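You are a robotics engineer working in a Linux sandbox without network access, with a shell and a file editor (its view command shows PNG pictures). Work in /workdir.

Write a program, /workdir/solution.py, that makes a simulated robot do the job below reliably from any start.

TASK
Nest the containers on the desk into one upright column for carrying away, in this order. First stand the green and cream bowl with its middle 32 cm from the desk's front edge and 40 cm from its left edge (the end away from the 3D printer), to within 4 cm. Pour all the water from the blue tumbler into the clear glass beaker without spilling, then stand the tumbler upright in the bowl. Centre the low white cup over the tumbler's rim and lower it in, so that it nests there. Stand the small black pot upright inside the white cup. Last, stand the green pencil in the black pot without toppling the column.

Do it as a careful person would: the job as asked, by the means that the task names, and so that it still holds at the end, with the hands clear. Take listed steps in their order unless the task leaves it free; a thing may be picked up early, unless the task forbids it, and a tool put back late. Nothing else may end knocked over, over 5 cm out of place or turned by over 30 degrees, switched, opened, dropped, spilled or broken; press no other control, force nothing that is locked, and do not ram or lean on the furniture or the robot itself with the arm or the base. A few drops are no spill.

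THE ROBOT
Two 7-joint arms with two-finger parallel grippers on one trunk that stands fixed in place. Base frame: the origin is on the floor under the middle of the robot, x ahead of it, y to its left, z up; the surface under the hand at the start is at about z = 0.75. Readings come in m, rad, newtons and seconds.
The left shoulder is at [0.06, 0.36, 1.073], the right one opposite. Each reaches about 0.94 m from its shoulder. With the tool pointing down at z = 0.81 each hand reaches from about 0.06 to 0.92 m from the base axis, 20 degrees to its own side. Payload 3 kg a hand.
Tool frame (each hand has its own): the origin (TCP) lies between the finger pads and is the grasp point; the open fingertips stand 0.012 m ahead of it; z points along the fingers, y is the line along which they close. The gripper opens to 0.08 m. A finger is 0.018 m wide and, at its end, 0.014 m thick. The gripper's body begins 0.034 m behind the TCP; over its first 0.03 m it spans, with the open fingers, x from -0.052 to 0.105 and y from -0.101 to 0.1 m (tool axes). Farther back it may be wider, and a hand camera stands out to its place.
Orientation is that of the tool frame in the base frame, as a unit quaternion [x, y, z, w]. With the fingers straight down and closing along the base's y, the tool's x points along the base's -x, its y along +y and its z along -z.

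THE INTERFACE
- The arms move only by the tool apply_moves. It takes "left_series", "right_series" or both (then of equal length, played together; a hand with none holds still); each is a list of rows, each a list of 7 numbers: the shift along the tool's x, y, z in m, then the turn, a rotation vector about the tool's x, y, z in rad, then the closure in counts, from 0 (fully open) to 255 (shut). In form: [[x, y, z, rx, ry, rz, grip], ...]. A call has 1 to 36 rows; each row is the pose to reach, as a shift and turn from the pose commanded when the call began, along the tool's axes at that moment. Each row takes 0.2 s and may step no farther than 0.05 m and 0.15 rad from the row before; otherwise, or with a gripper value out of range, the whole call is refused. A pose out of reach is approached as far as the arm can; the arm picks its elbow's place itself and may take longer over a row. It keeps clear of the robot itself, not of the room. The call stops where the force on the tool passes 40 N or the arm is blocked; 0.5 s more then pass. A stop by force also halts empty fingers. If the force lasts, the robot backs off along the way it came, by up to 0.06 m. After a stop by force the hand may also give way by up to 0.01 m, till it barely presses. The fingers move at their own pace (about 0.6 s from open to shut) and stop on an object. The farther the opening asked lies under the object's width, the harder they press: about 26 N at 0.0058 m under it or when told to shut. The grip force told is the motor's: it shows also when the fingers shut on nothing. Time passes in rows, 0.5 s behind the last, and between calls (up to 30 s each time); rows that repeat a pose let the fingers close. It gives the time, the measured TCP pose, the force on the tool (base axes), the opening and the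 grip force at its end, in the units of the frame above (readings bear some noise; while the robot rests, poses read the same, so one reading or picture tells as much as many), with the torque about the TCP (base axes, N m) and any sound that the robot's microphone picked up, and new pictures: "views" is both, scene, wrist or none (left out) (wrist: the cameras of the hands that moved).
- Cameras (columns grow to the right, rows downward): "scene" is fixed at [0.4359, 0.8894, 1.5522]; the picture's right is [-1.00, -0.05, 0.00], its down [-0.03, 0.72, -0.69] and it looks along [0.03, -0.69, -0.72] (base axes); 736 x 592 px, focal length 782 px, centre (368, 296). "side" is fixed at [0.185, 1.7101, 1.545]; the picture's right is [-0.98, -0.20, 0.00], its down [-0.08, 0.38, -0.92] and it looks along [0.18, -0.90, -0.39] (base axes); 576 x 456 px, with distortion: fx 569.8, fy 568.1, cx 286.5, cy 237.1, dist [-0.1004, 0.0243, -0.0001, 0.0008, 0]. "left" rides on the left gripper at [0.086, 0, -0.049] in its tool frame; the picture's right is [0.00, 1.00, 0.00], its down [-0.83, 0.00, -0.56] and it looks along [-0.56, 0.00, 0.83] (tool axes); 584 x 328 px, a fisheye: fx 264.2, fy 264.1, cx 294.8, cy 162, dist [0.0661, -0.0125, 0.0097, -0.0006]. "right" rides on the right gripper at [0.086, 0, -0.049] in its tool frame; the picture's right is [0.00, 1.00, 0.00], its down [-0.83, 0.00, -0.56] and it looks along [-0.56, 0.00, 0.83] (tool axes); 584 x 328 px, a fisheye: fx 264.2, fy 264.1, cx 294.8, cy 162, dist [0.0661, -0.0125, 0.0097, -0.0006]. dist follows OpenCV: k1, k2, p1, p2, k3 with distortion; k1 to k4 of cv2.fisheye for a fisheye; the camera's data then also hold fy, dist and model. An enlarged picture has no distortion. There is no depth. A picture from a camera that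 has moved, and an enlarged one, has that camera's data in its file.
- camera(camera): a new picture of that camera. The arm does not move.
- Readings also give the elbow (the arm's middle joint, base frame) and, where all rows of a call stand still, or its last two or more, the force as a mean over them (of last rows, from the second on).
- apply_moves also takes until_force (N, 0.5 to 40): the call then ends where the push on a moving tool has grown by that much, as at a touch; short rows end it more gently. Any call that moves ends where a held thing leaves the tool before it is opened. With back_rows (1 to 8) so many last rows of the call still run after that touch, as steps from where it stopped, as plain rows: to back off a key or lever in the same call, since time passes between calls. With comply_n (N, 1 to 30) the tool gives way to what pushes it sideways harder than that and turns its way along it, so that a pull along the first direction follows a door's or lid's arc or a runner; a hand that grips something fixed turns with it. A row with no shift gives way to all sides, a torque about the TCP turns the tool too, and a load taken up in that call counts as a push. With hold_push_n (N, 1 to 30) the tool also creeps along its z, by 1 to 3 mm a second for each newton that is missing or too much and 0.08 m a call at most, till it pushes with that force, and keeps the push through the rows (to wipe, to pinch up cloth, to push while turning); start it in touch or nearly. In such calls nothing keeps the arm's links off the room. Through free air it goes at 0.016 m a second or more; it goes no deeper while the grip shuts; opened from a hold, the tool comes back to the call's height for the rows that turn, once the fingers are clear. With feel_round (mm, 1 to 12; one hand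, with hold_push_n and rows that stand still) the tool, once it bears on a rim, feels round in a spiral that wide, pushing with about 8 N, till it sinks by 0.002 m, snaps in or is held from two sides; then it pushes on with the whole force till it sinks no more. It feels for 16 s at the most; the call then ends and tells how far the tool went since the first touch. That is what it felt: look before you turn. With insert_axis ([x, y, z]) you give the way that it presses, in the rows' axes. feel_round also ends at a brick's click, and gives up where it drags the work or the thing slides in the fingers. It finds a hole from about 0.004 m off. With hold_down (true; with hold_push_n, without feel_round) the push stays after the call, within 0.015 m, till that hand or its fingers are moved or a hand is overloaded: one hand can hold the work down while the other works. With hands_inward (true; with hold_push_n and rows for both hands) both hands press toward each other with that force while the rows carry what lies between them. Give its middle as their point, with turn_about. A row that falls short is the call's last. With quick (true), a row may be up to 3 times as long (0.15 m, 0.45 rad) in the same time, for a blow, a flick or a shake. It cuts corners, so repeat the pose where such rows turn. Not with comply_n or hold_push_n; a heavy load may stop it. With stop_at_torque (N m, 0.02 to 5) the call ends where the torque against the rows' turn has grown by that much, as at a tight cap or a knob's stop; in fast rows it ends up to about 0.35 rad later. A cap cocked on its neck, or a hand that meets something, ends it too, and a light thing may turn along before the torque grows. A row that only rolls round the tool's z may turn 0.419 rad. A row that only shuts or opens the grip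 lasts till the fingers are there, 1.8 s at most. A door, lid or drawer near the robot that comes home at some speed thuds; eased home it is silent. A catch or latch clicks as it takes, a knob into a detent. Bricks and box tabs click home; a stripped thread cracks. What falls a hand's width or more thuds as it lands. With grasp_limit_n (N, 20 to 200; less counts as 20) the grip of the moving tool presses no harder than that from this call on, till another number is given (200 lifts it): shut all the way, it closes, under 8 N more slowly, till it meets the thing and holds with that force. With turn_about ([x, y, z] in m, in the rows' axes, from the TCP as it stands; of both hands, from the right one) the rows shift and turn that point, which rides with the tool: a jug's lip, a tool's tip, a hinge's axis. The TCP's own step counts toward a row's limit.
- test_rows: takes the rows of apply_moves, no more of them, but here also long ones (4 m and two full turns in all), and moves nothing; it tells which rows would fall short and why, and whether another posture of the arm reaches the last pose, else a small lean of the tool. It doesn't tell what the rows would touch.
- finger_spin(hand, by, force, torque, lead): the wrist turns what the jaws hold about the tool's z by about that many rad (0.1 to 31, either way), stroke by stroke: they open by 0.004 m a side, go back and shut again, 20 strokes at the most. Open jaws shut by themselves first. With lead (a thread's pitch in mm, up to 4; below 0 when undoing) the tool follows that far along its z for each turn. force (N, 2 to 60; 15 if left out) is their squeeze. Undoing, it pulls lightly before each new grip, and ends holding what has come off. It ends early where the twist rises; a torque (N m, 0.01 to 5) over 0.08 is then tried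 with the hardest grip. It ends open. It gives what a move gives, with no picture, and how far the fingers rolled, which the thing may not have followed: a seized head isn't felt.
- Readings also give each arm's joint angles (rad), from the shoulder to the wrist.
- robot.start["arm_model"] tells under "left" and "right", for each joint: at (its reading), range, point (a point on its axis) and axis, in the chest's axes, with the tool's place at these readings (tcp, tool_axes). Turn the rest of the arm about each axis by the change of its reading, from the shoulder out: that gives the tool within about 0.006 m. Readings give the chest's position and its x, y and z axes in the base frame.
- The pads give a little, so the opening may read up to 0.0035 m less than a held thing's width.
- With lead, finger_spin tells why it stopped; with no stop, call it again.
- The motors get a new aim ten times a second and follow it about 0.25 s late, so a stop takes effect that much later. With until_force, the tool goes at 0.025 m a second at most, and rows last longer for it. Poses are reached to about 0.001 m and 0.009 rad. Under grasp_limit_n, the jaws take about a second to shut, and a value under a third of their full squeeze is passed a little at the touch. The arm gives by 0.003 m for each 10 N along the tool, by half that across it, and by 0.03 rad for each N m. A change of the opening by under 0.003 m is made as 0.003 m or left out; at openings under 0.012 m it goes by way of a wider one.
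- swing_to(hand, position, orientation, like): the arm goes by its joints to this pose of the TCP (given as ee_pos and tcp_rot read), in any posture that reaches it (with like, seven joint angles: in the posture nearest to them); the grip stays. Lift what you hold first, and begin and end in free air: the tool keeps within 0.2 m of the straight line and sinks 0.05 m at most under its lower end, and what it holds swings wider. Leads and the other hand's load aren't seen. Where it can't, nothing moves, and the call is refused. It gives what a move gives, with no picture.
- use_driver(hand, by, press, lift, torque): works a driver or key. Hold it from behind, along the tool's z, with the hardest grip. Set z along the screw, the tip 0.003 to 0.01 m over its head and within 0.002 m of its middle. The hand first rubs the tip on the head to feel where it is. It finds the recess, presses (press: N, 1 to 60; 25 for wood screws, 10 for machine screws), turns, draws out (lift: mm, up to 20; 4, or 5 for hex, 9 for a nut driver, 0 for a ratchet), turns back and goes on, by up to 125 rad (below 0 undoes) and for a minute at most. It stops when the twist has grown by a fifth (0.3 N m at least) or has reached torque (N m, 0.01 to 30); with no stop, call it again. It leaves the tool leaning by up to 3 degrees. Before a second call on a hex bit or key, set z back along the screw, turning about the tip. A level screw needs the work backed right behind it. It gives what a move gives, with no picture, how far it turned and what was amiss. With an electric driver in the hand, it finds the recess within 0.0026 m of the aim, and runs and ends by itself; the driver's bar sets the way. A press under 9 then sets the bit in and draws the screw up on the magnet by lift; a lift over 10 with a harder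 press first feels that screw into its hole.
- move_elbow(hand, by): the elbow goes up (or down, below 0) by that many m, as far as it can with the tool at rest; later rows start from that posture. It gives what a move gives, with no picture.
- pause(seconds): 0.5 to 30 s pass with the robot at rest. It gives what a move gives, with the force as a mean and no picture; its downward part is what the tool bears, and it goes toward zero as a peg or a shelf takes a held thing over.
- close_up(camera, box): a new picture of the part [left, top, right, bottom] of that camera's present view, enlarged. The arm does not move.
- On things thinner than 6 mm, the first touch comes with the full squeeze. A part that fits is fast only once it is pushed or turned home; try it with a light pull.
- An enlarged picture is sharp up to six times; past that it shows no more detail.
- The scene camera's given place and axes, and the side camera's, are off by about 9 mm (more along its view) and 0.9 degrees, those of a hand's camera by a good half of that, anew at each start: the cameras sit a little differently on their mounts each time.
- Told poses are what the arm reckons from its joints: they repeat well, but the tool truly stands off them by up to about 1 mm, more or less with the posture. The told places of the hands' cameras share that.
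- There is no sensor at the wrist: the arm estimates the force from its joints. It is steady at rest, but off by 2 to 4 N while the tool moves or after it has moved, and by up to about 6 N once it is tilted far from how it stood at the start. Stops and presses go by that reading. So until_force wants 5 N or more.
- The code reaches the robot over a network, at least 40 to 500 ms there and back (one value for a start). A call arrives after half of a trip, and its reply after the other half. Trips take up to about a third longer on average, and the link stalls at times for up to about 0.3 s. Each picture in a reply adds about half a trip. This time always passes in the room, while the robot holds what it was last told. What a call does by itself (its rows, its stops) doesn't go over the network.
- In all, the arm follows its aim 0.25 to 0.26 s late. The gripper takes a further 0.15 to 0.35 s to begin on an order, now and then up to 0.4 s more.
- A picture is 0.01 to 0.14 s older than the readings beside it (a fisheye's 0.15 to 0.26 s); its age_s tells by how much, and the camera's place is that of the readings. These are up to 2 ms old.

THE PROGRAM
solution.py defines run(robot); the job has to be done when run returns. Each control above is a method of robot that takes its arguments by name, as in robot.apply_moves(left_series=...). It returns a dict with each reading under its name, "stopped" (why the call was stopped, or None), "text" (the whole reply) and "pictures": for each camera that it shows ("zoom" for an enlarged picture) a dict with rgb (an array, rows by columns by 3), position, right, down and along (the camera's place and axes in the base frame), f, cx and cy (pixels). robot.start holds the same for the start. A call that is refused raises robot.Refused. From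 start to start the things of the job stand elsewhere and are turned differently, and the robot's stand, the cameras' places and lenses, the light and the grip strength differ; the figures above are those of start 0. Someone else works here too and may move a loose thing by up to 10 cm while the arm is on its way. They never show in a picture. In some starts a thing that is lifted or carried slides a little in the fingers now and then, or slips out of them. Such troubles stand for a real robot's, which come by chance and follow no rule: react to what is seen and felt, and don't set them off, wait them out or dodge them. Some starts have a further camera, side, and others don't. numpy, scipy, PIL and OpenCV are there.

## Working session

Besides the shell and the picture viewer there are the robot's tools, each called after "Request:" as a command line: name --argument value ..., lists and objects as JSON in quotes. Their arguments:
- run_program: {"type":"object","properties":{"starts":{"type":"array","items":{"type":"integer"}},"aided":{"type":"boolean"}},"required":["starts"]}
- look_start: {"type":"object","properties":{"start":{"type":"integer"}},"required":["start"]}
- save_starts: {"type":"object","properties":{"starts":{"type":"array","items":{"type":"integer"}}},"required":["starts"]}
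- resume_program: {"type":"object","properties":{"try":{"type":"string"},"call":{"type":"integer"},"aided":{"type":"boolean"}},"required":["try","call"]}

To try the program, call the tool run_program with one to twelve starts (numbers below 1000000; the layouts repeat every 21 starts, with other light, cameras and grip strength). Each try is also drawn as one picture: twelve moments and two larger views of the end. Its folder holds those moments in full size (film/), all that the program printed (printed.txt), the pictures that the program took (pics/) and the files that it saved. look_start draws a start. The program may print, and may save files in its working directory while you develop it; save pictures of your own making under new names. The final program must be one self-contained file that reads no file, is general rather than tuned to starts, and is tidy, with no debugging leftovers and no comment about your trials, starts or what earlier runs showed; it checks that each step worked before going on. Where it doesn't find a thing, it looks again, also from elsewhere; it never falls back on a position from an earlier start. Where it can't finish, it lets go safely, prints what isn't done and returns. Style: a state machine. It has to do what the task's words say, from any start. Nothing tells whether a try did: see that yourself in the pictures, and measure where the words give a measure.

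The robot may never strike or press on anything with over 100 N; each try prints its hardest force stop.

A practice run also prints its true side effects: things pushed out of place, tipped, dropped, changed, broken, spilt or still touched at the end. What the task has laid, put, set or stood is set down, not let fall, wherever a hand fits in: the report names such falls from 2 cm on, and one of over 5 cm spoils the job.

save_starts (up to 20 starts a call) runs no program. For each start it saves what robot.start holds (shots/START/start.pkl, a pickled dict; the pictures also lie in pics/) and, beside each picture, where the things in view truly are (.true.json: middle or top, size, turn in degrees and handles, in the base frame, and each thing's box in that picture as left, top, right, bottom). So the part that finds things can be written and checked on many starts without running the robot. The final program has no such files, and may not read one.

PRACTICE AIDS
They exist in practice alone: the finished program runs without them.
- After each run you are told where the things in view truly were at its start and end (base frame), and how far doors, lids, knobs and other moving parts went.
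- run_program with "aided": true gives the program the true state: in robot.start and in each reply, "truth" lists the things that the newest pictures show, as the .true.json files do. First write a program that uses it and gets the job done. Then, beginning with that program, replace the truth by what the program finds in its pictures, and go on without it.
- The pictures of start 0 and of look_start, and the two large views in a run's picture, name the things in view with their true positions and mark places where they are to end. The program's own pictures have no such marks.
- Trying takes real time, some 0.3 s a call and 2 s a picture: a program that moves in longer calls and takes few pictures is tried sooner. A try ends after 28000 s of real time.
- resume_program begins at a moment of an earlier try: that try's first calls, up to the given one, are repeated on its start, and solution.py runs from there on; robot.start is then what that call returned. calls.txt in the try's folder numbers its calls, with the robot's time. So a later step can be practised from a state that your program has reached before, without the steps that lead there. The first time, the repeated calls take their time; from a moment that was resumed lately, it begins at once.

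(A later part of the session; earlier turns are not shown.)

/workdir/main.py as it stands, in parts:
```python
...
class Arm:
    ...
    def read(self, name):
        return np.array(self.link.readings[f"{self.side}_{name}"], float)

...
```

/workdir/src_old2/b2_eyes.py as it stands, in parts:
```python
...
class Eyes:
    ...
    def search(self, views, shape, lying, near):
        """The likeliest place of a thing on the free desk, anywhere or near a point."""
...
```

Request:
run_program --starts '[15,33,49,220,221,222]' --aided true

```text
start 15: the program ran to its end; ended at 312 s after 142 calls; force stops 0; side effects: none; picture: runs/022_start15/film.png
truly, at the start (base frame, m): bowl middle [0.699, 0.053, 0.783], turned -108.0 degrees; black desk top top [0.6, 0.12, 0.75], turned -90.0 degrees; water tumbler middle [0.393, 0.178, 0.798], turned -81.0 degrees; lab beaker middle [0.654, 0.39, 0.797], turned 10.0 degrees; bowl top [0.699, 0.053, 0.754], turned -108.0 degrees; desiccant cup middle [0.511, 0.15, 0.773], turned -54.0 degrees; printed pot middle [0.434, -0.118, 0.779], turned 180.0 degrees; silica cup top [0.511, 0.15, 0.754], turned -54.0 degrees; pencil middle [0.527, -0.124, 0.754], turned -108.0 degrees; tool stand top [0.434, -0.118, 0.754], turned 180.0 degrees; print head lead middle [0.566, -0.309, 1.046]; parts bin middle [0.894, -0.334, 1.252], turned -90.0 degrees; parts bin middle [0.913, -0.062, 1.262], turned -90.0 degrees; gantry lead middle [0.711, -0.269, 0.896]; head end stop middle [0.555, -0.332, 0.942], slid to -0.0 (shut 0.0, open 0.002); gantry end stop middle [0.613, -0.274, 0.886], slid to -0.0 (shut 0.0, open 0.002)
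truly, at the end (base frame, m): bowl middle [0.629, 0.099, 0.783], turned -113.0 degrees; black desk top top [0.6, 0.12, 0.75], turned -90.0 degrees; water tumbler middle [0.628, 0.099, 0.802], turned -84.0 degrees; lab beaker middle [0.654, 0.39, 0.797], turned 10.0 degrees; bowl top [0.629, 0.099, 0.754], turned -113.0 degrees; desiccant cup middle [0.628, 0.099, 0.825], turned -59.0 degrees; printed pot middle [0.627, 0.098, 0.836], turned -179.0 degrees; silica cup top [0.629, 0.099, 0.807], turned -59.0 degrees; pencil middle [0.62, 0.087, 0.868], turned 60.0 degrees; tool stand top [0.628, 0.098, 0.811], turned -179.0 degrees; filament middle [0.556, -0.474, 1.144]; home key middle [0.421, -0.627, 0.803], slid to -0.0 (shut 0.0, open 0.002); print key middle [0.439, -0.627, 0.811], slid to -0.0 (shut 0.0, open 0.002); file key middle [0.421, -0.659, 0.803], slid to -0.0 (shut 0.0, open 0.002); preheat key middle [0.439, -0.659, 0.811], slid to -0.0 (shut 0.0, open 0.002); taped box flap middle [0.473, 0.837, 0.878], turned to 238.0 degrees (shut 0.0, open 255.0)
truly, parts that move: head end stop slides from 0 (shut) to 2 (open) mm: -0 at the start, -0 to -0 on the way, -0 at the end; gantry end stop slides from 0 (shut) to 2 (open) mm: -0 at the start, -0 to -0 on the way, -0 at the end; home key slides from 0 (shut) to 2 (open) mm: -0 at the start, -0 to -0 on the way, -0 at the end; print key slides from 0 (shut) to 2 (open) mm: -0 at the start, -0 to -0 on the way, -0 at the end; file key slides from 0 (shut) to 2 (open) mm: -0 at the start, -0 to -0 on the way, -0 at the end; preheat key slides from 0 (shut) to 2 (open) mm: -0 at the start, -0 to -0 on the way, -0 at the end; taped box flap turns from 0 (shut) to 255 (open) degrees: 238 at the start, 238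 to 238 on the way, 238 at the end; spray button slides from 0 (shut) to 4 (open) mm: -0 at the start, -0 to -0 on the way, -0 at the end
stacked 5

start 33: the program ran to its end; ended at 283 s after 146 calls; force stops 0; side effects: none; picture: runs/022_start33/film.png
truly, at the start (base frame, m): bowl middle [0.767, -0.096, 0.783], turned 172.0 degrees; black desk top top [0.65, 0.12, 0.75], turned -90.0 degrees; water tumbler middle [0.427, 0.171, 0.798], turned 91.0 degrees; lab beaker middle [0.61, 0.292, 0.797], turned -82.0 degrees; bowl top [0.767, -0.096, 0.754], turned 172.0 degrees; desiccant cup middle [0.582, 0.05, 0.773], turned 174.0 degrees; printed pot middle [0.504, -0.056, 0.779], turned 159.0 degrees; silica cup top [0.582, 0.05, 0.754], turned 174.0 degrees; pencil middle [0.577, -0.124, 0.754], turned -108.0 degrees; tool stand top [0.504, -0.056, 0.754], turned 159.0 degrees; print head lead middle [0.616, -0.309, 1.046]; filament middle [0.606, -0.474, 1.144]; print head middle [0.588, -0.378, 0.925], slid to 0.0 (shut 0.0, open 0.17); spray button middle [0.578, -0.19, 0.858], slid to -0.0 (shut 0.0, open 0.004); gantry end stop middle [0.663, -0.274, 0.886], slid to -0.0 (shut 0.0, open 0.002); printer gantry middle [0.639, -0.408, 0.941], slid to -0.0 (shut 0.0, open 0.2)
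truly, at the end (base frame, m): bowl middle [0.668, 0.105, 0.783], turned -172.0 degrees; black desk top top [0.65, 0.12, 0.75], turned -90.0 degrees; water tumbler middle [0.666, 0.107, 0.802], turned 121.0 degrees; lab beaker middle [0.61, 0.292, 0.797], turned -82.0 degrees; bowl top [0.668, 0.105, 0.754], turned -172.0 degrees; desiccant cup middle [0.667, 0.107, 0.832], turned -168.0 degrees; printed pot middle [0.667, 0.109, 0.842], turned 160.0 degrees; silica cup top [0.667, 0.107, 0.813], turned -168.0 degrees; pencil middle [0.659, 0.099, 0.875], turned 61.0 degrees; tool stand top [0.668, 0.109, 0.817], turned 160.0 degrees; filament middle [0.606, -0.474, 1.144]; home key middle [0.471, -0.627, 0.803], slid to -0.0 (shut 0.0, open 0.002); file key middle [0.471, -0.659, 0.803], slid to -0.0 (shut 0.0, open 0.002); print key middle [0.489, -0.627, 0.811], slid to -0.0 (shut 0.0, open 0.002); preheat key middle [0.489, -0.659, 0.811], slid to -0.0 (shut 0.0, open 0.002)
truly, parts that move: print head slides from 0 (shut) to 170 (open) mm: 0 at the start, 0 to 0 on the way, 0 at the end; spray button slides from 0 (shut) to 4 (open) mm: -0 at the start, -0 to -0 on the way, -0 at the end; gantry end stop slides from 0 (shut) to 2 (open) mm: -0 at the start, -0 to -0 on the way, -0 at the end; printer gantry slides from 0 (shut) to 200 (open) mm: -0 at the start, -0 to -0 on the way, -0 at the end; home key slides from 0 (shut) to 2 (open) mm: -0 at the start, -0 to -0 on the way, -0 at the end; file key slides from 0 (shut) to 2 (open) mm: -0 at the start, -0 to -0 on the way, -0 at the end; print key slides from 0 (shut) to 2 (open) mm: -0 at the start, -0 to -0 on the way, -0 at the end; preheat key slides from 0 (shut) to 2 (open) mm: -0 at the start,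 -0 to -0 on the way, -0 at the end
stacked 5

start 49: the program ran to its end; ended at 399 s after 171 calls; force stops 0; side effects: none; picture: runs/022_start49/film.png
truly, at the start (base frame, m): bowl middle [0.753, -0.072, 0.783], turned -65.0 degrees; black desk top top [0.65, 0.02, 0.75], turned -90.0 degrees; water tumbler middle [0.423, 0.146, 0.798], turned -158.0 degrees; lab beaker middle [0.688, 0.318, 0.797], turned -150.0 degrees; bowl top [0.753, -0.072, 0.754], turned -65.0 degrees; desiccant cup middle [0.492, -0.027, 0.773], turned -115.0 degrees; printed pot middle [0.478, -0.291, 0.779], turned 152.0 degrees; silica cup top [0.492, -0.027, 0.754], turned -115.0 degrees; pencil middle [0.577, -0.224, 0.754], turned -108.0 degrees; tool stand top [0.478, -0.291, 0.754], turned 152.0 degrees; print head lead middle [0.615, -0.409, 1.046]; spray button middle [0.578, -0.29, 0.858], slid to -0.0 (shut 0.0, open 0.004); gantry end stop middle [0.663, -0.374, 0.886], slid to -0.0 (shut 0.0, open 0.002); pennant key tag middle [0.6, 0.287, 0.753], turned -142.0 degrees; filament middle [0.606, -0.574, 1.144]; pennant key tag middle [0.508, 0.308, 0.753], turned -137.0 degrees
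truly, at the end (base frame, m): bowl middle [0.671, 0.0, 0.783], turned -63.0 degrees; black desk top top [0.65, 0.02, 0.75], turned -90.0 degrees; water tumbler middle [0.674, 0.0, 0.802], turned 162.0 degrees; lab beaker middle [0.688, 0.318, 0.797], turned -150.0 degrees; bowl top [0.671, 0.0, 0.754], turned -63.0 degrees; desiccant cup middle [0.673, 0.0, 0.825], turned -121.0 degrees; printed pot middle [0.676, -0.004, 0.835], turned 133.0 degrees; silica cup top [0.673, 0.0, 0.806], turned -121.0 degrees; pencil middle [0.676, -0.017, 0.869], turned 101.0 degrees; tool stand top [0.676, -0.004, 0.81], turned 133.0 degrees; filament middle [0.606, -0.574, 1.144]; taped box flap middle [0.523, 0.737, 0.878], turned to 238.0 degrees (shut 0.0, open 255.0); home key middle [0.471, -0.727, 0.803], slid to -0.0 (shut 0.0, open 0.002); print head lead middle [0.615, -0.409, 1.046]; print head middle [0.588, -0.478, 0.925], slid to 0.0 (shut 0.0, open 0.17)
truly, parts that move: spray button slides from 0 (shut) to 4 (open) mm: -0 at the start, -0 to -0 on the way, -0 at the end; gantry end stop slides from 0 (shut) to 2 (open) mm: -0 at the start, -0 to -0 on the way, -0 at the end; right box flap turns from 0 (shut) to 255 (open) degrees: 246 at the start, 246 to 246 on the way, 246 at the end; home key slides from 0 (shut) to 2 (open) mm: -0 at the start, -0 to -0 on the way, -0 at the end; print head slides from 0 (shut) to 170 (open) mm: 0 at the start, 0 to 0 on the way, 0 at the end; taped box flap turns from 0 (shut) to 255 (open) degrees: 238 at the start, 238 to 238 on the way, 238 at the end; print key slides from 0 (shut) to 2 (open) mm: -0 at the start, -0 to -0 on the way, -0 at the end; head end stop slides from 0 (shut) to 2 (open) mm: -0 at the start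, -0 to -0 on the way, -0 at the end
stacked 5

start 220: the program ran to its end; ended at 371 s after 178 calls; force stops 0; side effects: none; picture: runs/022_start220/film.png
truly, at the start (base frame, m): bowl middle [0.754, -0.069, 0.783], turned -120.0 degrees; black desk top top [0.6, 0.07, 0.75], turned -90.0 degrees; water tumbler middle [0.411, 0.025, 0.798], turned -89.0 degrees; lab beaker middle [0.664, 0.364, 0.797], turned -78.0 degrees; bowl top [0.754, -0.069, 0.754], turned -120.0 degrees; desiccant cup middle [0.545, -0.04, 0.773], turned -149.0 degrees; printed pot middle [0.346, 0.133, 0.779], turned -160.0 degrees; silica cup top [0.545, -0.04, 0.754], turned -149.0 degrees; pencil middle [0.527, -0.174, 0.754], turned -108.0 degrees; tool stand top [0.346, 0.133, 0.754], turned -160.0 degrees; print head lead middle [0.566, -0.359, 1.046]; filament middle [0.556, -0.524, 1.144]; gantry end stop middle [0.613, -0.324, 0.886], slid to -0.0 (shut 0.0, open 0.002); spray button middle [0.528, -0.24, 0.858], slid to -0.0 (shut 0.0, open 0.004); print head middle [0.538, -0.428, 0.925], slid to 0.0 (shut 0.0, open 0.17); printer gantry middle [0.589, -0.458, 0.941], slid to -0.0 (shut 0.0, open 0.2)
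truly, at the end (base frame, m): bowl middle [0.626, 0.058, 0.783], turned -124.0 degrees; black desk top top [0.6, 0.07, 0.75], turned -90.0 degrees; water tumbler middle [0.631, 0.061, 0.802], turned -107.0 degrees; lab beaker middle [0.664, 0.364, 0.797], turned -78.0 degrees; bowl top [0.626, 0.058, 0.754], turned -124.0 degrees; desiccant cup middle [0.631, 0.061, 0.825], turned -158.0 degrees; printed pot middle [0.628, 0.06, 0.836], turned -158.0 degrees; silica cup top [0.631, 0.061, 0.807], turned -158.0 degrees; pencil middle [0.621, 0.051, 0.869], turned 54.0 degrees; tool stand top [0.628, 0.06, 0.811], turned -158.0 degrees; filament middle [0.556, -0.524, 1.144]; taped box flap middle [0.473, 0.787, 0.878], turned to 238.0 degrees (shut 0.0, open 255.0); home key middle [0.421, -0.677, 0.803], slid to -0.0 (shut 0.0, open 0.002); print key middle [0.439, -0.677, 0.811], slid to -0.0 (shut 0.0, open 0.002); file key middle [0.421, -0.709, 0.803], slid to -0.0 (shut 0.0, open 0.002); preheat key middle [0.439, -0.709, 0.811], slid to -0.0 (shut 0.0, open 0.002)
truly, parts that move: gantry end stop slides from 0 (shut) to 2 (open) mm: -0 at the start, -0 to -0 on the way, -0 at the end; spray button slides from 0 (shut) to 4 (open) mm: -0 at the start, -0 to -0 on the way, -0 at the end; print head slides from 0 (shut) to 170 (open) mm: 0 at the start, 0 to 0 on the way, 0 at the end; printer gantry slides from 0 (shut) to 200 (open) mm: -0 at the start, -0 to -0 on the way, -0 at the end; home key slides from 0 (shut) to 2 (open) mm: -0 at the start, -0 to -0 on the way, -0 at the end; print key slides from 0 (shut) to 2 (open) mm: -0 at the start, -0 to -0 on the way, -0 at the end; file key slides from 0 (shut) to 2 (open) mm: -0 at the start, -0 to -0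 on the way, -0 at the end; taped box flap turns from 0 (shut) to 255 (open) degrees: 238 at the start, 238 to 238 on the way, 238 at the end
stacked 5

start 221: the program ran to its end; ended at 411 s after 183 calls; force stops 0; side effects: none; picture: runs/022_start221/film.png
truly, at the start (base frame, m): bowl middle [0.762, -0.053, 0.783], turned -90.0 degrees; black desk top top [0.65, 0.12, 0.75], turned -90.0 degrees; water tumbler middle [0.529, 0.166, 0.798], turned 73.0 degrees; lab beaker middle [0.513, 0.292, 0.797], turned 17.0 degrees; bowl top [0.762, -0.053, 0.754], turned -90.0 degrees; desiccant cup middle [0.425, 0.073, 0.773], turned -70.0 degrees; printed pot middle [0.505, -0.129, 0.779], turned 19.0 degrees; silica cup top [0.425, 0.073, 0.754], turned -70.0 degrees; pencil middle [0.577, -0.124, 0.754], turned -108.0 degrees; tool stand top [0.505, -0.129, 0.754], turned 19.0 degrees; print head lead middle [0.616, -0.309, 1.046]; spray button middle [0.578, -0.19, 0.858], slid to -0.0 (shut 0.0, open 0.004); gantry end stop middle [0.663, -0.274, 0.886], slid to -0.0 (shut 0.0, open 0.002); print head middle [0.588, -0.378, 0.925], slid to 0.0 (shut 0.0, open 0.17); filament middle [0.606, -0.474, 1.144]; spray bottle middle [0.578, -0.19, 0.798], turned -142.0 degrees
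truly, at the end (base frame, m): bowl middle [0.669, 0.099, 0.783], turned -134.0 degrees; black desk top top [0.65, 0.12, 0.75], turned -90.0 degrees; water tumbler middle [0.669, 0.098, 0.802], turned 71.0 degrees; lab beaker middle [0.513, 0.292, 0.797], turned 17.0 degrees; bowl top [0.669, 0.099, 0.754], turned -134.0 degrees; desiccant cup middle [0.67, 0.098, 0.834], turned -69.0 degrees; printed pot middle [0.668, 0.099, 0.844], turned 15.0 degrees; silica cup top [0.67, 0.098, 0.815], turned -69.0 degrees; pencil middle [0.658, 0.093, 0.881], turned 33.0 degrees; tool stand top [0.669, 0.098, 0.819], turned 15.0 degrees; filament middle [0.606, -0.474, 1.144]; home key middle [0.471, -0.627, 0.803], slid to -0.0 (shut 0.0, open 0.002); file key middle [0.471, -0.659, 0.803], slid to -0.0 (shut 0.0, open 0.002); print key middle [0.489, -0.627, 0.811], slid to -0.0 (shut 0.0, open 0.002); preheat key middle [0.489, -0.659, 0.811], slid to -0.0 (shut 0.0, open 0.002)
truly, parts that move: spray button slides from 0 (shut) to 4 (open) mm: -0 at the start, -0 to -0 on the way, -0 at the end; gantry end stop slides from 0 (shut) to 2 (open) mm: -0 at the start, -0 to -0 on the way, -0 at the end; print head slides from 0 (shut) to 170 (open) mm: 0 at the start, 0 to 0 on the way, 0 at the end; home key slides from 0 (shut) to 2 (open) mm: -0 at the start, -0 to -0 on the way, -0 at the end; file key slides from 0 (shut) to 2 (open) mm: -0 at the start, -0 to -0 on the way, -0 at the end; print key slides from 0 (shut) to 2 (open) mm: -0 at the start, -0 to -0 on the way, -0 at the end; preheat key slides from 0 (shut) to 2 (open) mm: -0 at the start, -0 to -0 on the way, -0 at the end; head end stop slides from 0 (shut) to 2 (open) mm: -0 at the start, -0 to -0 on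 the way, -0 at the end
stacked 5

start 222: the program ran to its end; ended at 373 s after 188 calls; force stops 0; side effects: none; picture: runs/022_start222/film.png
truly, at the start (base frame, m): bowl middle [0.767, -0.096, 0.783], turned 172.0 degrees; black desk top top [0.65, 0.12, 0.75], turned -90.0 degrees; water tumbler middle [0.427, 0.171, 0.798], turned 91.0 degrees; lab beaker middle [0.61, 0.292, 0.797], turned -82.0 degrees; bowl top [0.767, -0.096, 0.754], turned 172.0 degrees; desiccant cup middle [0.582, 0.05, 0.773], turned 174.0 degrees; printed pot middle [0.504, -0.056, 0.779], turned 159.0 degrees; silica cup top [0.582, 0.05, 0.754], turned 174.0 degrees; pencil middle [0.577, -0.124, 0.754], turned -108.0 degrees; tool stand top [0.504, -0.056, 0.754], turned 159.0 degrees; print head lead middle [0.616, -0.309, 1.046]; spray button middle [0.578, -0.19, 0.858], slid to -0.0 (shut 0.0, open 0.004); filament middle [0.606, -0.474, 1.144]; print head middle [0.588, -0.378, 0.925], slid to 0.0 (shut 0.0, open 0.17); tape roll middle [0.941, 0.276, 1.262], turned -90.0 degrees; gantry end stop middle [0.663, -0.274, 0.886], slid to -0.0 (shut 0.0, open 0.002)
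truly, at the end (base frame, m): bowl middle [0.671, 0.102, 0.783], turned 174.0 degrees; black desk top top [0.65, 0.12, 0.75], turned -90.0 degrees; water tumbler middle [0.671, 0.102, 0.802], turned 75.0 degrees; lab beaker middle [0.61, 0.292, 0.797], turned -82.0 degrees; bowl top [0.671, 0.102, 0.754], turned 174.0 degrees; desiccant cup middle [0.671, 0.102, 0.833], turned -173.0 degrees; printed pot middle [0.67, 0.101, 0.843], turned 159.0 degrees; silica cup top [0.671, 0.102, 0.814], turned -173.0 degrees; pencil middle [0.66, 0.092, 0.875], turned 39.0 degrees; tool stand top [0.671, 0.101, 0.818], turned 159.0 degrees; filament middle [0.606, -0.474, 1.144]; home key middle [0.471, -0.627, 0.803], slid to -0.0 (shut 0.0, open 0.002); file key middle [0.471, -0.659, 0.803], slid to -0.0 (shut 0.0, open 0.002); print key middle [0.489, -0.627, 0.811], slid to -0.0 (shut 0.0, open 0.002); preheat key middle [0.489, -0.659, 0.811], slid to -0.0 (shut 0.0, open 0.002)
truly, parts that move: spray button slides from 0 (shut) to 4 (open) mm: -0 at the start, -0 to -0 on the way, -0 at the end; print head slides from 0 (shut) to 170 (open) mm: 0 at the start, 0 to 0 on the way, 0 at the end; gantry end stop slides from 0 (shut) to 2 (open) mm: -0 at the start, -0 to -0 on the way, -0 at the end; home key slides from 0 (shut) to 2 (open) mm: -0 at the start, -0 to -0 on the way, -0 at the end; file key slides from 0 (shut) to 2 (open) mm: -0 at the start, -0 to -0 on the way, -0 at the end; print key slides from 0 (shut) to 2 (open) mm: -0 at the start, -0 to -0 on the way, -0 at the end; preheat key slides from 0 (shut) to 2 (open) mm: -0 at the start, -0 to -0 on the way, -0 at the end; head end stop slides from 0 (shut) to 2 (open) mm: -0 at the start, -0 to -0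 on the way, -0 at the end
stacked 5
```

```bash
cd /workdir && python3 sm.py 022; for s in 49 220 221 222; do echo == $s; grep -n -B4 -A9 "slid in the fingers" runs/022_start$s/log.txt | sed 's/ q=\[[^]]*\]//' | cut -c1-190; done
```

```text
022_start15 bow 0.77@12/1mm tum 1.0@16/1mm bea 0.78@23/4mm cup 0.89@31/2mm pot 0.78@35/1mm pen 0.96@42/1mm The column stands. real 457 cpu 23
      MOVED bowl [7, -96, 0] tilt 0
022_start33 cup 0.98@32/2mm bow 0.6@16/2mm tum 1.0@20/2mm bea 0.92@26/1mm pot 0.76@36/1mm pen 1.0@42/2mm The column stands. real 428 cpu 24
022_start49 bow 0.53@55/2mm tum 1.0@14/1mm bea 0.7@20/4mm cup 1.0@26/0mm pot 0.64@44/4mm pen 0.98@50/3mm The column stands. real 520 cpu 41
      slide 4.5
      !! stopped in row 5 (left hand): the held thing left the tool; the commanded pose is now the measured one
      setback: the left arm stopped: stopped in row 5 (left hand): the held thing left the tool; the commanded pose is now the measured one
      slide 7.2
022_start220 bow 0.52@10/1mm tum 1.0@14/1mm bea 0.81@33/4mm cup 0.88@41/1mm pot 0.8@45/1mm pen 0.95@52/2mm The column stands. real 518 cpu 32
      slide 16.0
      setback: the tumbler slid in the fingers
      MOVED desiccant cup [0, -1, -21] tilt 2
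022_start221 bow 0.76@10/2mm tum 0.97@30/1mm bea 0.91@18/2mm cup 0.99@39/1mm pot 0.63@44/15mm pen 0.95@53/1mm The column stands. real 552 cpu 29
      slide 8.2
      slide 10.2
      setback: the tumbler slid in the fingers
      MOVED printed pot [37, 55, 0] tilt 0
022_start222 cup 0.96@10/1mm bow 0.61@16/1mm tum 1.0@20/0mm bea 0.91@37/2mm pot 0.89@48/2mm pen 0.97@55/2mm The column stands. real 553 cpu 35
      slide 10.0
      setback: the tumbler slid in the fingers
== 49
== 220
51-    #52 t=112.5 set_opening<take<pour l n=3 p=[0.412, 0.023, 0.853] w=0.0712 ypr=[-75.0, -41.0, -0.0] heldErr=[-12.0, -0.0, 13.0] tilt=0
52-    #53 t=113.7 take<pour l n=3 p=[0.411, 0.024, 0.854] w=0.0712 ypr=[-75.0, -42.0, 0.0] heldErr=[-13.0, -1.0, 13.0] tilt=0
53-      HOOK slid at check 1
54-      slide 16.0
55:  setback: the tumbler slid in the fingers
56-RECOVER
57-    #55 t=115.4 let_go<recover l n=0 p=[0.411, 0.024, 0.854] w=0.0712 ypr=[-75.0, -42.0, 0.0] heldErr=[-2.0, 0.0, 1.0] tilt=0
58-    #56 t=116.5 set_down<let_go<recover l n=3 p=[0.411, 0.024, 0.853] w=0.0712 ypr=[-75.0, -42.0, 0.0] heldErr=[-2.0, -1.0, 1.0] tilt=0
59-      !! stopped in row 3 (left hand): the force on the tool changed by as much as was asked; the commanded pose now lies on the row's line, as far along as the tool got
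60-    #57 t=118.1 set_opening<release<set_down l n=3 p=[0.411, 0.024, 0.853] w=0.0801 ypr=[-75.0, -42.0, -0.0]
61-    #58 t=119.9 release<set_down<let_go l n=6 p=[0.411, 0.024, 0.883] w=0.0801 ypr=[-75.0, -42.0, -0.0]
62-    #59 t=121.7 release<set_down<let_go l n=6 p=[0.411, 0.023, 0.938] w=0.0801 ypr=[-75.0, -42.0, -0.0]
63-SURVEY
64-    #60 t=125.6 travel<rise<survey l n=16 p=[0.419, 0.279, 1.081] w=0.0801 ypr=[-75.0, -42.0, 0.0]
== 221
65-    #64 t=165.7 tip<pour l n=22 p=[0.515, 0.201, 0.854] w=0.0699 ypr=[-62.0, 24.0, 28.0] heldErr=[-6.0, -0.0, 10.0] tilt=0
66-STAND_TUMBLER
67-    #66 t=168.5 travel<put<stack l n=5 p=[0.538, 0.185, 0.858] w=0.0699 ypr=[-60.0, -30.0, -0.0] heldErr=[-6.0, 0.0, 10.0] tilt=0
68-      slide 10.2
69:  setback: the tumbler slid in the fingers
70-RECOVER
71-    #68 t=170.7 let_go<recover l n=0 p=[0.538, 0.185, 0.858] w=0.0699 ypr=[-62.0, -30.0, -0.0] heldErr=[-3.0, 0.0, -0.0] tilt=0
72-    #69 t=172.5 set_down<let_go<recover l n=5 p=[0.538, 0.184, 0.843] w=0.0699 ypr=[-62.0, -30.0, -0.0] heldErr=[-2.0, -0.0, 0.0] tilt=0
73-      !! stopped in row 4 (left hand): the force on the tool changed by as much as was asked; the commanded pose now lies on the row's line, as far along as the tool got
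74-    #70 t=174.3 set_opening<release<set_down l n=3 p=[0.538, 0.184, 0.843] w=0.0799 ypr=[-62.0, -30.0, -0.0]
75-    #71 t=176.2 release<set_down<let_go l n=6 p=[0.538, 0.185, 0.873] w=0.0799 ypr=[-62.0, -30.0, -0.0]
76-    #72 t=178.2 release<set_down<let_go l n=6 p=[0.538, 0.184, 0.928] w=0.0799 ypr=[-62.0, -30.0, -0.0]
77-SURVEY
78-    #73 t=181.9 travel<rise<survey l n=13 p=[0.421, 0.28, 1.08] w=0.0799 ypr=[-62.0, -30.0, -0.0]
== 222
72-    #70 t=137.5 set_opening<take<pour l n=3 p=[0.427, 0.17, 0.845] w=0.0713 ypr=[-75.0, -30.0, -0.0] heldErr=[-7.0, -0.0, 12.0] tilt=0
73-    #71 t=138.7 take<pour l n=3 p=[0.428, 0.169, 0.851] w=0.0713 ypr=[-75.0, -30.0, -0.0] heldErr=[-8.0, -0.0, 13.0] tilt=0
74-      HOOK slid at check 1
75-      slide 10.0
76:  setback: the tumbler slid in the fingers
77-RECOVER
78-    #73 t=140.4 let_go<recover l n=0 p=[0.428, 0.169, 0.851] w=0.0713 ypr=[-75.0, -30.0, -0.0] heldErr=[-2.0, -0.0, 4.0] tilt=0
79-    #74 t=142.2 set_down<let_go<recover l n=5 p=[0.428, 0.169, 0.86] w=0.0713 ypr=[-75.0, -30.0, -0.0] heldErr=[-2.0, 0.0, 4.0] tilt=0
80-    #75 t=143.8 set_down<let_go<recover l n=5 p=[0.428, 0.169, 0.845] w=0.0713 ypr=[-75.0, -30.0, 1.0] heldErr=[-3.0, -0.0, 3.0] tilt=0
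81-      !! stopped in row 4 (left hand): the force on the tool changed by as much as was asked; the commanded pose now lies on the row's line, as far along as the tool got
82-    #76 t=145.2 set_opening<release<set_down l n=3 p=[0.428, 0.169, 0.845] w=0.0799 ypr=[-75.0, -30.0, 0.0]
83-    #77 t=147.0 release<set_down<let_go l n=6 p=[0.427, 0.169, 0.875] w=0.0799 ypr=[-75.0, -30.0, 0.0]
84-    #78 t=148.7 release<set_down<let_go l n=6 p=[0.428, 0.169, 0.93] w=0.0799 ypr=[-75.0, -30.0, 0.0]
85-SURVEY
```

```bash
cd /workdir && grep -n -B8 -A26 "held thing left" runs/022_start49/log.txt | sed 's/ q=\[[^]]*\]//' | cut -c1-200 | head -70; echo; grep -n "pot m=" runs/022_start221/log.txt | cut -c1-200; grep -n -B3 -A3 "MOVED desiccant cup" runs/022_start220/log.txt | sed 's/ q=\[[^]]*\]//' | cut -c1-200
```

```text
105-      eyes pic33 pot m=0.70 iv=1.00 | bow [0,0,-1] tum [-1,0,-1] bea [-1,-4,0] cup [0,1,-1] pot [-1,0,0] pen [-1,0,0] spr [0,-2,0]
106-    #100 t=233.8 take<stack l n=3 p=[0.477, -0.29, 0.841] w=0.0619 ypr=[-45.0, 10.0, -0.0]
107-    #101 t=236.1 take<stack l n=7 p=[0.476, -0.29, 0.809] w=0.0619 ypr=[-45.0, 10.0, 0.0]
108-      eyes pic34 pot m=0.73 iv=1.00 | bow [0,0,-1] tum [-1,0,-1] bea [-1,-4,0] cup [0,1,-1] pot [-1,0,0] pen [-1,0,0] spr [0,-2,0]
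109-    #103 t=238.1 set_opening<take<stack l n=3 p=[0.477, -0.29, 0.809] w=0.036 ypr=[-45.0, 10.0, 0.0]
110-    #104 t=239.8 take<stack l n=5 p=[0.477, -0.29, 0.828] w=0.036 ypr=[-45.0, 10.0, 0.0] heldErr=[-2.0, 1.0, -0.0] tilt=0
111-      slide 4.5
112-    #106 t=241.9 travel<put<stack l n=22 p=[0.498, -0.228, 0.829] w=0.0 ypr=[-45.0, 10.0, 0.0] heldErr=[-20.0, -57.0, 24.0] tilt=0
113:      !! stopped in row 5 (left hand): the held thing left the tool; the commanded pose is now the measured one
114:  setback: the left arm stopped: stopped in row 5 (left hand): the held thing left the tool; the commanded pose is now the measured one
115-RECOVER
116-    #107 t=243.6 let_go<recover l n=0 p=[0.498, -0.229, 0.829] w=0.0 ypr=[-45.0, 10.0, 0.0] heldErr=[-20.0, -57.0, 24.0] tilt=0
117-    #108 t=245.5 let_go<recover l n=6 p=[0.498, -0.229, 0.889] w=0.0 ypr=[-45.0, 10.0, 0.0]
118-SURVEY
119-    #109 t=249.9 travel<rise<survey l n=18 p=[0.42, 0.28, 1.079] w=0.0 ypr=[-45.0, 10.0, 0.0]
120-    #110 t=252.0 survey l n=7 p=[0.511, 0.181, 1.109] w=0.0796 ypr=[-0.0, 0.0, 0.0]
121-    #112 t=254.2 survey l n=6 p=[0.6, 0.2, 1.101] w=0.0796 ypr=[0.0, -20.0, -0.0]
122-    #114 t=258.4 survey l n=16 p=[0.599, 0.18, 1.1] w=0.0796 ypr=[0.0, -0.0, -0.0]
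123-    #116 t=262.4 survey l n=15 p=[0.561, 0.14, 1.1] w=0.0796 ypr=[-90.0, -20.0, -0.0]
124-    #118 t=270.3 park<clear_for<survey l n=35 p=[0.24, 0.62, 1.171] w=0.0796 ypr=[-175.0, -14.0, -1.0]
125-    #119 t=274.4 rise<survey r n=17 p=[0.329, -0.12, 1.17] w=0.0799 ypr=[-28.0, 0.0, -0.0]
126-    #120 t=276.9 survey r n=9 p=[0.511, -0.011, 1.11] w=0.0799 ypr=[0.0, -0.0, -0.0]
127-    #122 t=279.1 survey r n=6 p=[0.599, -0.029, 1.101] w=0.0799 ypr=[0.0, -20.0, -0.0]
128-    #124 t=283.3 survey r n=16 p=[0.6, -0.01, 1.1] w=0.0799 ypr=[0.0, 0.0, 0.0]
129-    #126 t=287.2 survey r n=15 p=[0.56, 0.03, 1.1] w=0.0799 ypr=[90.0, -20.0, -0.0]
130-      in column? tumbler True
131-      in column? cup True
132-      in column? pot False
133-      eyes survey bow [-1,0,-1] tum [-2,0,-1] bea [-3,-3,0] cup [-1,1,-1] pot [1,3,0] pen [-1,0,0] spr [0,-1,0]
134-      corner [0.347 0.399 0.75 ] [-0.003 -0.001  0.   ] stacked ['bowl', 'tumbler', 'cup']
135-STAND_POT
136-    #128 t=307.6 park<clear_for<approach r n=22 p=[0.382, -0.087, 1.155] w=0.0799 ypr=[175.0, -14.0, -0.0]
137-    #129 t=312.7 park<clear_for<approach r n=22 p=[0.239, -0.619, 1.171] w=0.0799 ypr=[40.0, -3.0, -1.0]
138-    #130 t=319.3 travel<approach<take l n=29 p=[0.476, -0.282, 0.909] w=0.0626 ypr=[29.0, 0.0, -0.0]
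139-      eyes pic44 pot m=0.64 iv=1.00 | bow [-1,0,-1] tum [-2,0,-1] bea [-3,-3,0] cup [-1,1,-1] pot [0,1,0] pen [-1,0,0] spr [0,-1,0]
140-    #132 t=321.6 approach<take<stack l n=6 p=[0.475, -0.285, 0.847] w=0.0626 ypr=[-45.0, 10.0, 0.0]

144:      eyes pic43 pot m=0.92 iv=0.86 | bow [1,-2,-1] tum [0,-1,-1] bea [0,-1,0] cup [0,-1,-8] pot [-2,0,0] pen [-1,0,0] spr [0,-1,0]
147:      eyes pic44 pot m=0.63 iv=0.71 | bow [1,-2,-1] tum [0,-1,-1] bea [0,-1,0] cup [0,-1,-8] pot [-13,-8,0] pen [-1,0,0] spr [0,-1,0]
150:      eyes pic45 pot m=0.73 iv=0.66 | bow [1,-2,-1] tum [0,-1,-1] bea [0,-1,0] cup [0,-1,-8] pot [-2,-2,0] pen [-1,0,0] spr [0,-1,0]
153:      eyes pic46 pot m=0.72 iv=0.70 | bow [1,-2,-1] tum [0,-1,-1] bea [0,-1,0] cup [0,-1,-8] pot [-2,-1,0] pen [-1,0,0] spr [0,-1,0]
155:      eyes pic47 pot m=0.88 iv=0.80 | bow [1,-2,-1] tum [0,-1,-1] bea [0,-1,0] cup [0,-1,-8] pot [-3,-2,0] pen [-1,0,0] spr [0,-1,0]
158:      eyes pic48 pot m=0.92 iv=0.95 | bow [1,-2,-1] tum [0,-1,-1] bea [0,-1,0] cup [0,-1,-8] pot [-2,-1,0] pen [-1,0,0] spr [0,-1,0]
136-    #132 t=286.1 put<stack r n=8 p=[0.626, 0.06, 0.865] w=0.0631 ypr=[30.0, 10.0, 0.0] heldErr=[-6.0, -1.0, -4.0] tilt=10
137-      ** MOVED water tumbler [0.626, 0.059, 0.802] -> [0.632, 0.061, 0.802] tilt 0
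138-    #133 t=287.7 set_opening<release<put r n=3 p=[0.626, 0.06, 0.863] w=0.0801 ypr=[30.0, 10.0, 0.0]
139:      ** MOVED desiccant cup [0.631, 0.062, 0.847] -> [0.631, 0.061, 0.826] tilt 2
140-    #134 t=289.4 release<put<stack r n=6 p=[0.626, 0.06, 0.894] w=0.0801 ypr=[30.0, 10.0, -0.0]
141-    #135 t=291.2 release<put<stack r n=6 p=[0.626, 0.059, 0.948] w=0.0801 ypr=[30.0, 10.0, -0.0]
142-      eyes pic44 bowl m=1.00 iv=0.82 | bow [1,1,-1] tum [-5,0,-1] bea [2,-4,0] cup - pot [0,0,0] pen [-1,1,0] spr [0,-1,0]
```

```bash
cd /workdir && sed -n 112,146p runs/022_start220/log.txt | sed 's/ q=\[[^]]*\]//' | cut -c1-200; cat > t36.py <<'EOF'
import re,glob,sys
for f in sorted(sum((glob.glob(f'runs/{a}*/log.txt') for a in sys.argv[1:]),[])):
    L=open(f).read().split('\n')
    for i,l in enumerate(L):
        if l.startswith('NEST_CUP'):
            seg=[]
            for m in L[i+1:]:
                if m and m[0].isupper(): break
                seg.append(m)
            put=[m for m in seg if ' put<stack' in m and 'release' not in m and 'travel' not in m]
            mv=[re.sub(r'.*MOVED ','',m) for m in seg if 'MOVED' in m and ('cup' in m or 'tumbler' in m)]
            if put: print(f[5:18],re.search(r'p=.*?\]',put[-1])[0],re.search(r'ypr=.*?\]',put[-1])[0],put[-1].split('heldErr')[-1],mv)
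EOF
python3 t36.py 021 022 | cut -c1-230
```

```text
    #111 t=245.9 put<stack l n=3 p=[0.626, 0.056, 0.915] w=0.0704 ypr=[-90.0, -42.0, -0.0] heldErr=[2.0, 0.0, 1.0] tilt=0
    #112 t=250.1 put<stack l n=12 p=[0.625, 0.054, 0.84] w=0.0704 ypr=[-90.0, -43.0, -0.0] heldErr=[2.0, -0.0, 1.0] tilt=0
      !! stopped in row 12 (left hand): the force on the tool changed by as much as was asked; the commanded pose now lies on the row's line, as far along as the tool got
    #113 t=251.7 set_opening<release<put l n=3 p=[0.625, 0.054, 0.84] w=0.0801 ypr=[-90.0, -42.0, -0.0]
    #114 t=253.4 release<put<stack l n=6 p=[0.625, 0.056, 0.87] w=0.0801 ypr=[-90.0, -42.0, -0.0]
    #115 t=255.2 release<put<stack l n=6 p=[0.626, 0.054, 0.925] w=0.0801 ypr=[-90.0, -42.0, -0.0]
      eyes pic38 bowl m=1.00 iv=0.68 | bow [0,0,-1] tum - bea [2,-4,0] cup [0,1,-1] pot [0,0,0] pen [-1,1,0] spr [0,-1,0]
      in column? tumbler True
NEST_CUP
    #117 t=260.2 travel<rise<park l n=18 p=[0.42, 0.28, 1.081] w=0.0801 ypr=[-90.0, -42.0, -0.0]
    #118 t=263.8 park<clear_for<approach l n=15 p=[0.241, 0.621, 1.169] w=0.0801 ypr=[0.0, 0.0, -0.0]
    #119 t=268.9 travel<approach<take r n=22 p=[0.543, -0.039, 0.895] w=0.0801 ypr=[-29.0, 0.0, 0.0]
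      eyes pic39 cup m=1.00 iv=0.87 | bow [0,0,-1] tum [0,1,-1] bea [2,-4,0] cup [1,0,-1] pot [0,0,0] pen [-1,1,0] spr [0,-1,0]
    #121 t=270.8 approach<take<stack r n=6 p=[0.545, -0.04, 0.833] w=0.0801 ypr=[30.0, 10.0, 0.0]
      eyes pic40 cup m=1.00 iv=0.77 | bow [0,0,-1] tum [0,1,-1] bea [2,-4,0] cup [0,0,-1] pot [0,0,0] pen [-1,1,0] spr [0,-1,0]
    #123 t=272.1 take<stack r n=3 p=[0.545, -0.04, 0.828] w=0.0801 ypr=[30.0, 10.0, 0.0]
    #124 t=274.4 take<stack r n=7 p=[0.544, -0.039, 0.796] w=0.0801 ypr=[30.0, 10.0, 0.0]
      eyes pic41 cup m=0.88 iv=0.63 | bow [0,0,-1] tum [0,1,-1] bea [2,-4,0] cup [0,0,-1] pot [0,0,0] pen [-1,1,0] spr [0,-1,0]
    #126 t=276.8 set_opening<take<stack r n=3 p=[0.545, -0.039, 0.796] w=0.0634 ypr=[30.0, 10.0, 0.0]
    #127 t=278.4 take<stack r n=5 p=[0.545, -0.04, 0.815] w=0.0634 ypr=[30.0, 10.0, 0.0] heldErr=[-0.0, 0.0, -0.0] tilt=0
      slide 0.0
    #129 t=282.0 travel<put<stack r n=13 p=[0.626, 0.06, 0.915] w=0.0632 ypr=[30.0, 10.0, 0.0] heldErr=[-4.0, -1.0, -3.0] tilt=4
      eyes pic43 bowl m=1.00 iv=0.62 | bow [1,0,-1] tum [0,1,-1] bea [2,-4,0] cup - pot [0,0,0] pen [-1,1,0] spr [0,-1,0]
    #131 t=283.4 put<stack r n=3 p=[0.626, 0.06, 0.909] w=0.0631 ypr=[30.0, 10.0, -0.0] heldErr=[-4.0, -1.0, -3.0] tilt=4
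    #132 t=286.1 put<stack r n=8 p=[0.626, 0.06, 0.865] w=0.0631 ypr=[30.0, 10.0, 0.0] heldErr=[-6.0, -1.0, -4.0] tilt=10
      ** MOVED water tumbler [0.626, 0.059, 0.802] -> [0.632, 0.061, 0.802] tilt 0
    #133 t=287.7 set_opening<release<put r n=3 p=[0.626, 0.06, 0.863] w=0.0801 ypr=[30.0, 10.0, 0.0]
      ** MOVED desiccant cup [0.631, 0.062, 0.847] -> [0.631, 0.061, 0.826] tilt 2
    #134 t=289.4 release<put<stack r n=6 p=[0.626, 0.06, 0.894] w=0.0801 ypr=[30.0, 10.0, -0.0]
    #135 t=291.2 release<put<stack r n=6 p=[0.626, 0.059, 0.948] w=0.0801 ypr=[30.0, 10.0, -0.0]
      eyes pic44 bowl m=1.00 iv=0.82 | bow [1,1,-1] tum [-5,0,-1] bea [2,-4,0] cup - pot [0,0,0] pen [-1,1,0] spr [0,-1,0]
      in column? cup True
STAND_POT
    #137 t=294.7 travel<approach<take r n=11 p=[0.346, 0.133, 0.906] w=0.0621 ypr=[30.0, 10.0, -0.0]
      eyes pic45 pot m=0.80 iv=1.00 | bow [1,1,-1] tum [-5,0,-1] bea [2,-4,0] cup [-4,0,0] pot [0,0,0] pen [-1,1,0] spr [0,-1,0]
021_start200/ p=[0.672, 0.104, 0.864] ypr=[0.0, 10.0, 0.0] =[2.0, 1.0, -1.0] tilt=1 ['desiccant cup [0.669, 0.105, 0.842] -> [0.67, 0.104, 0.826] tilt 1']
021_start201/ p=[0.669, 0.1, 0.864] ypr=[-120.0, -10.0, -0.0] =[-1.0, -0.0, -0.0] tilt=0 ['desiccant cup [0.669, 0.1, 0.842] -> [0.67, 0.1, 0.833] tilt 2']
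021_start202/ p=[0.621, 0.055, 0.862] ypr=[-90.0, -0.0, 0.0] =[-1.0, -1.0, -0.0] tilt=0 ['desiccant cup [0.62, 0.053, 0.841] -> [0.62, 0.053, 0.826] tilt 1']
021_start203/ p=[0.716, 0.003, 0.866] ypr=[135.0, -40.0, 0.0] =[-1.0, 0.0, -1.0] tilt=0 ['desiccant cup [0.717, 0.002, 0.842] -> [0.718, 0.001, 0.825] tilt 1']
021_start204/ p=[0.625, 0.099, 0.864] ypr=[-15.0, 10.0, -0.0] =[-1.0, -0.0, -0.0] tilt=0 ['desiccant cup [0.627, 0.098, 0.842] -> [0.627, 0.098, 0.826] tilt 1']
021_start205/ p=[0.673, -0.001, 0.863] ypr=[30.0, 10.0, 0.0] =[-2.0, 1.0, -0.0] tilt=1 ['desiccant cup [0.674, 0.001, 0.842] -> [0.673, 0.0, 0.826] tilt 2']
021_start206/ p=[0.679, 0.058, 0.863] ypr=[0.0, -10.0, -0.0] =[-1.0, -0.0, -0.0] tilt=0 ['desiccant cup [0.549, 0.019, 0.773] -> [0.524, -0.052, 0.773] tilt 0', 'desiccant cup [0.679, 0.058, 0.841] -> [0.679, 0.057, 0.833] tilt 1'
021_start207/ p=[0.715, 0.045, 0.862] ypr=[-150.0, -0.0, -0.0] =[-2.0, 0.0, -0.0] tilt=0 ['desiccant cup [0.714, 0.044, 0.841] -> [0.714, 0.044, 0.832] tilt 2']
021_start208/ p=[0.722, -0.002, 0.864] ypr=[-30.0, 20.0, -0.0] =[-1.0, 0.0, 0.0] tilt=0 ['desiccant cup [0.723, -0.002, 0.841] -> [0.723, -0.002, 0.834] tilt 2']
021_start209/ p=[0.715, 0.099, 0.862] ypr=[-90.0, 0.0, 0.0] =[-1.0, -0.0, -0.0] tilt=0 ['desiccant cup [0.715, 0.099, 0.84] -> [0.716, 0.099, 0.832] tilt 1']
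021_start210/ p=[0.664, 0.099, 0.865] ypr=[-90.0, 30.0, -0.0] =[-0.0, -0.0, 0.0] tilt=0 ['desiccant cup [0.664, 0.097, 0.841] -> [0.664, 0.097, 0.826] tilt 2']
021_start211/ p=[0.678, 0.0, 0.862] ypr=[-30.0, -0.0, -0.0] =[0.0, 0.0, 0.0] tilt=0 ['desiccant cup [0.677, 0.001, 0.841] -> [0.677, 0.001, 0.826] tilt 1']
022_start15/l p=[0.627, 0.099, 0.863] ypr=[-15.0, 10.0, 0.0] =[-2.0, 0.0, -0.0] tilt=0 ['desiccant cup [0.628, 0.099, 0.841] -> [0.628, 0.099, 0.826] tilt 1']
022_start220/ p=[0.626, 0.06, 0.865] ypr=[30.0, 10.0, 0.0] =[-6.0, -1.0, -4.0] tilt=10 ['water tumbler [0.626, 0.059, 0.802] -> [0.632, 0.061, 0.802] tilt 0', 'desiccant cup [0.631, 0.062, 0.847] -> [0.631, 0.061, 0.826] tilt 2']
022_start221/ p=[0.669, 0.097, 0.863] ypr=[-0.0, 10.0, -0.0] =[0.0, 0.0, -0.0] tilt=0 ['desiccant cup [0.669, 0.097, 0.841] -> [0.669, 0.098, 0.834] tilt 1']
022_start222/ p=[0.671, 0.102, 0.864] ypr=[-120.0, -10.0, 0.0] =[-1.0, 1.0, 0.0] tilt=0 ['desiccant cup [0.671, 0.102, 0.841] -> [0.671, 0.102, 0.833] tilt 0']
022_start33/l p=[0.666, 0.109, 0.862] ypr=[45.0, 0.0, -0.0] =[2.0, -0.0, 0.0] tilt=0 ['desiccant cup [0.665, 0.107, 0.841] -> [0.666, 0.107, 0.833] tilt 1']
022_start49/l p=[0.674, 0.0, 0.863] ypr=[-30.0, -1.0, 0.0] =[0.0, -0.0, -0.0] tilt=0 ['desiccant cup [0.673, 0.0, 0.842] -> [0.673, -0.001, 0.827] tilt 3']
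```

```bash
cd /workdir && cat t35.py; cat t8.py | head -40
```

```text
import re,glob,numpy as np
n=0
for d in sorted(glob.glob('runs/0[0-9][0-9]_*')):
    try: L=open(d+'/log.txt').read().split('\n')
    except: continue
    if int(d[5:8])<11: continue
    n+=1; prev=None; pl=''
    for i,l in enumerate(L):
        if 'DROP' in l: prev='x'
        m=re.search(r'#(\d+) t=\S+ (\S+) . n=(\d+) p=(\[.*?\]) w=(\S+).*heldErr=(\[.*?\]) tilt=(\S+)',l)
        if m:
            e=np.array(eval(m[6])); 
            if prev is not None and not isinstance(prev,str) and np.linalg.norm(e-prev)>5: print(d[5:],m[1],m[2],'n',m[3],'w',pw,'->',m[5],prev,'->',e,'tilt',m[7],'p',pp,m[4], 'LEFT' if any('left the tool' in x for x in L[i:i+3]) else '')
            if not isinstance(prev,str): prev=e; pp=m[4]; pw=m[5]
        elif '#' in l and 'set_opening<take' in l: prev=np.zeros(3); pp=re.search(r'p=(\[.*?\])',l)[1]; pw=re.search(r' w=(\S+)',l)[1]
        elif '#' in l: prev=None
print(n,'runs')
from vt import *
import time,sys
for run in (sys.argv[1:] or RUNS):
    rec=load(run); n=sum(1 for r in rec[:8] if ('survey' in r['stack'])); T=truth(rec[n-1]); room=M.Room(); E=M.Eyes(None,room)
    vs=[view(r,E.mounts) for r in rec[:n]]; t=time.time()
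    E.survey(vs)
    c=np.array(rec[n-1]['truth']['black desk top_top']['top'])+[-.3,.38,0]
    out=f"{run[4:]} desk {np.round((room.corner-c)[:2]*1000,0)} {np.degrees(np.arcsin(room.desk_axes[1,0])):.1f} "
    for sh in (M.BOWL,M.TUMBLER,M.CUP,M.BOTTLE,M.PENCIL,M.POT,M.BEAKER):
        f=room.things.get(sh)
        if not f: out+=sh.name[:3]+' MISSING '; continue
        tr=T.get(sh) or M.Thing(sh,room.on_desk(.228,-.69),M.UP)
        out+=f"{sh.name[:3]} {np.linalg.norm(f.middle-tr.middle)*1000:.1f}({M.merit(E.screened(vs,sh),f):.2f}) "
    print(out,f"t {time.time()-t:.1f}",room.stacked,flush=True)
```

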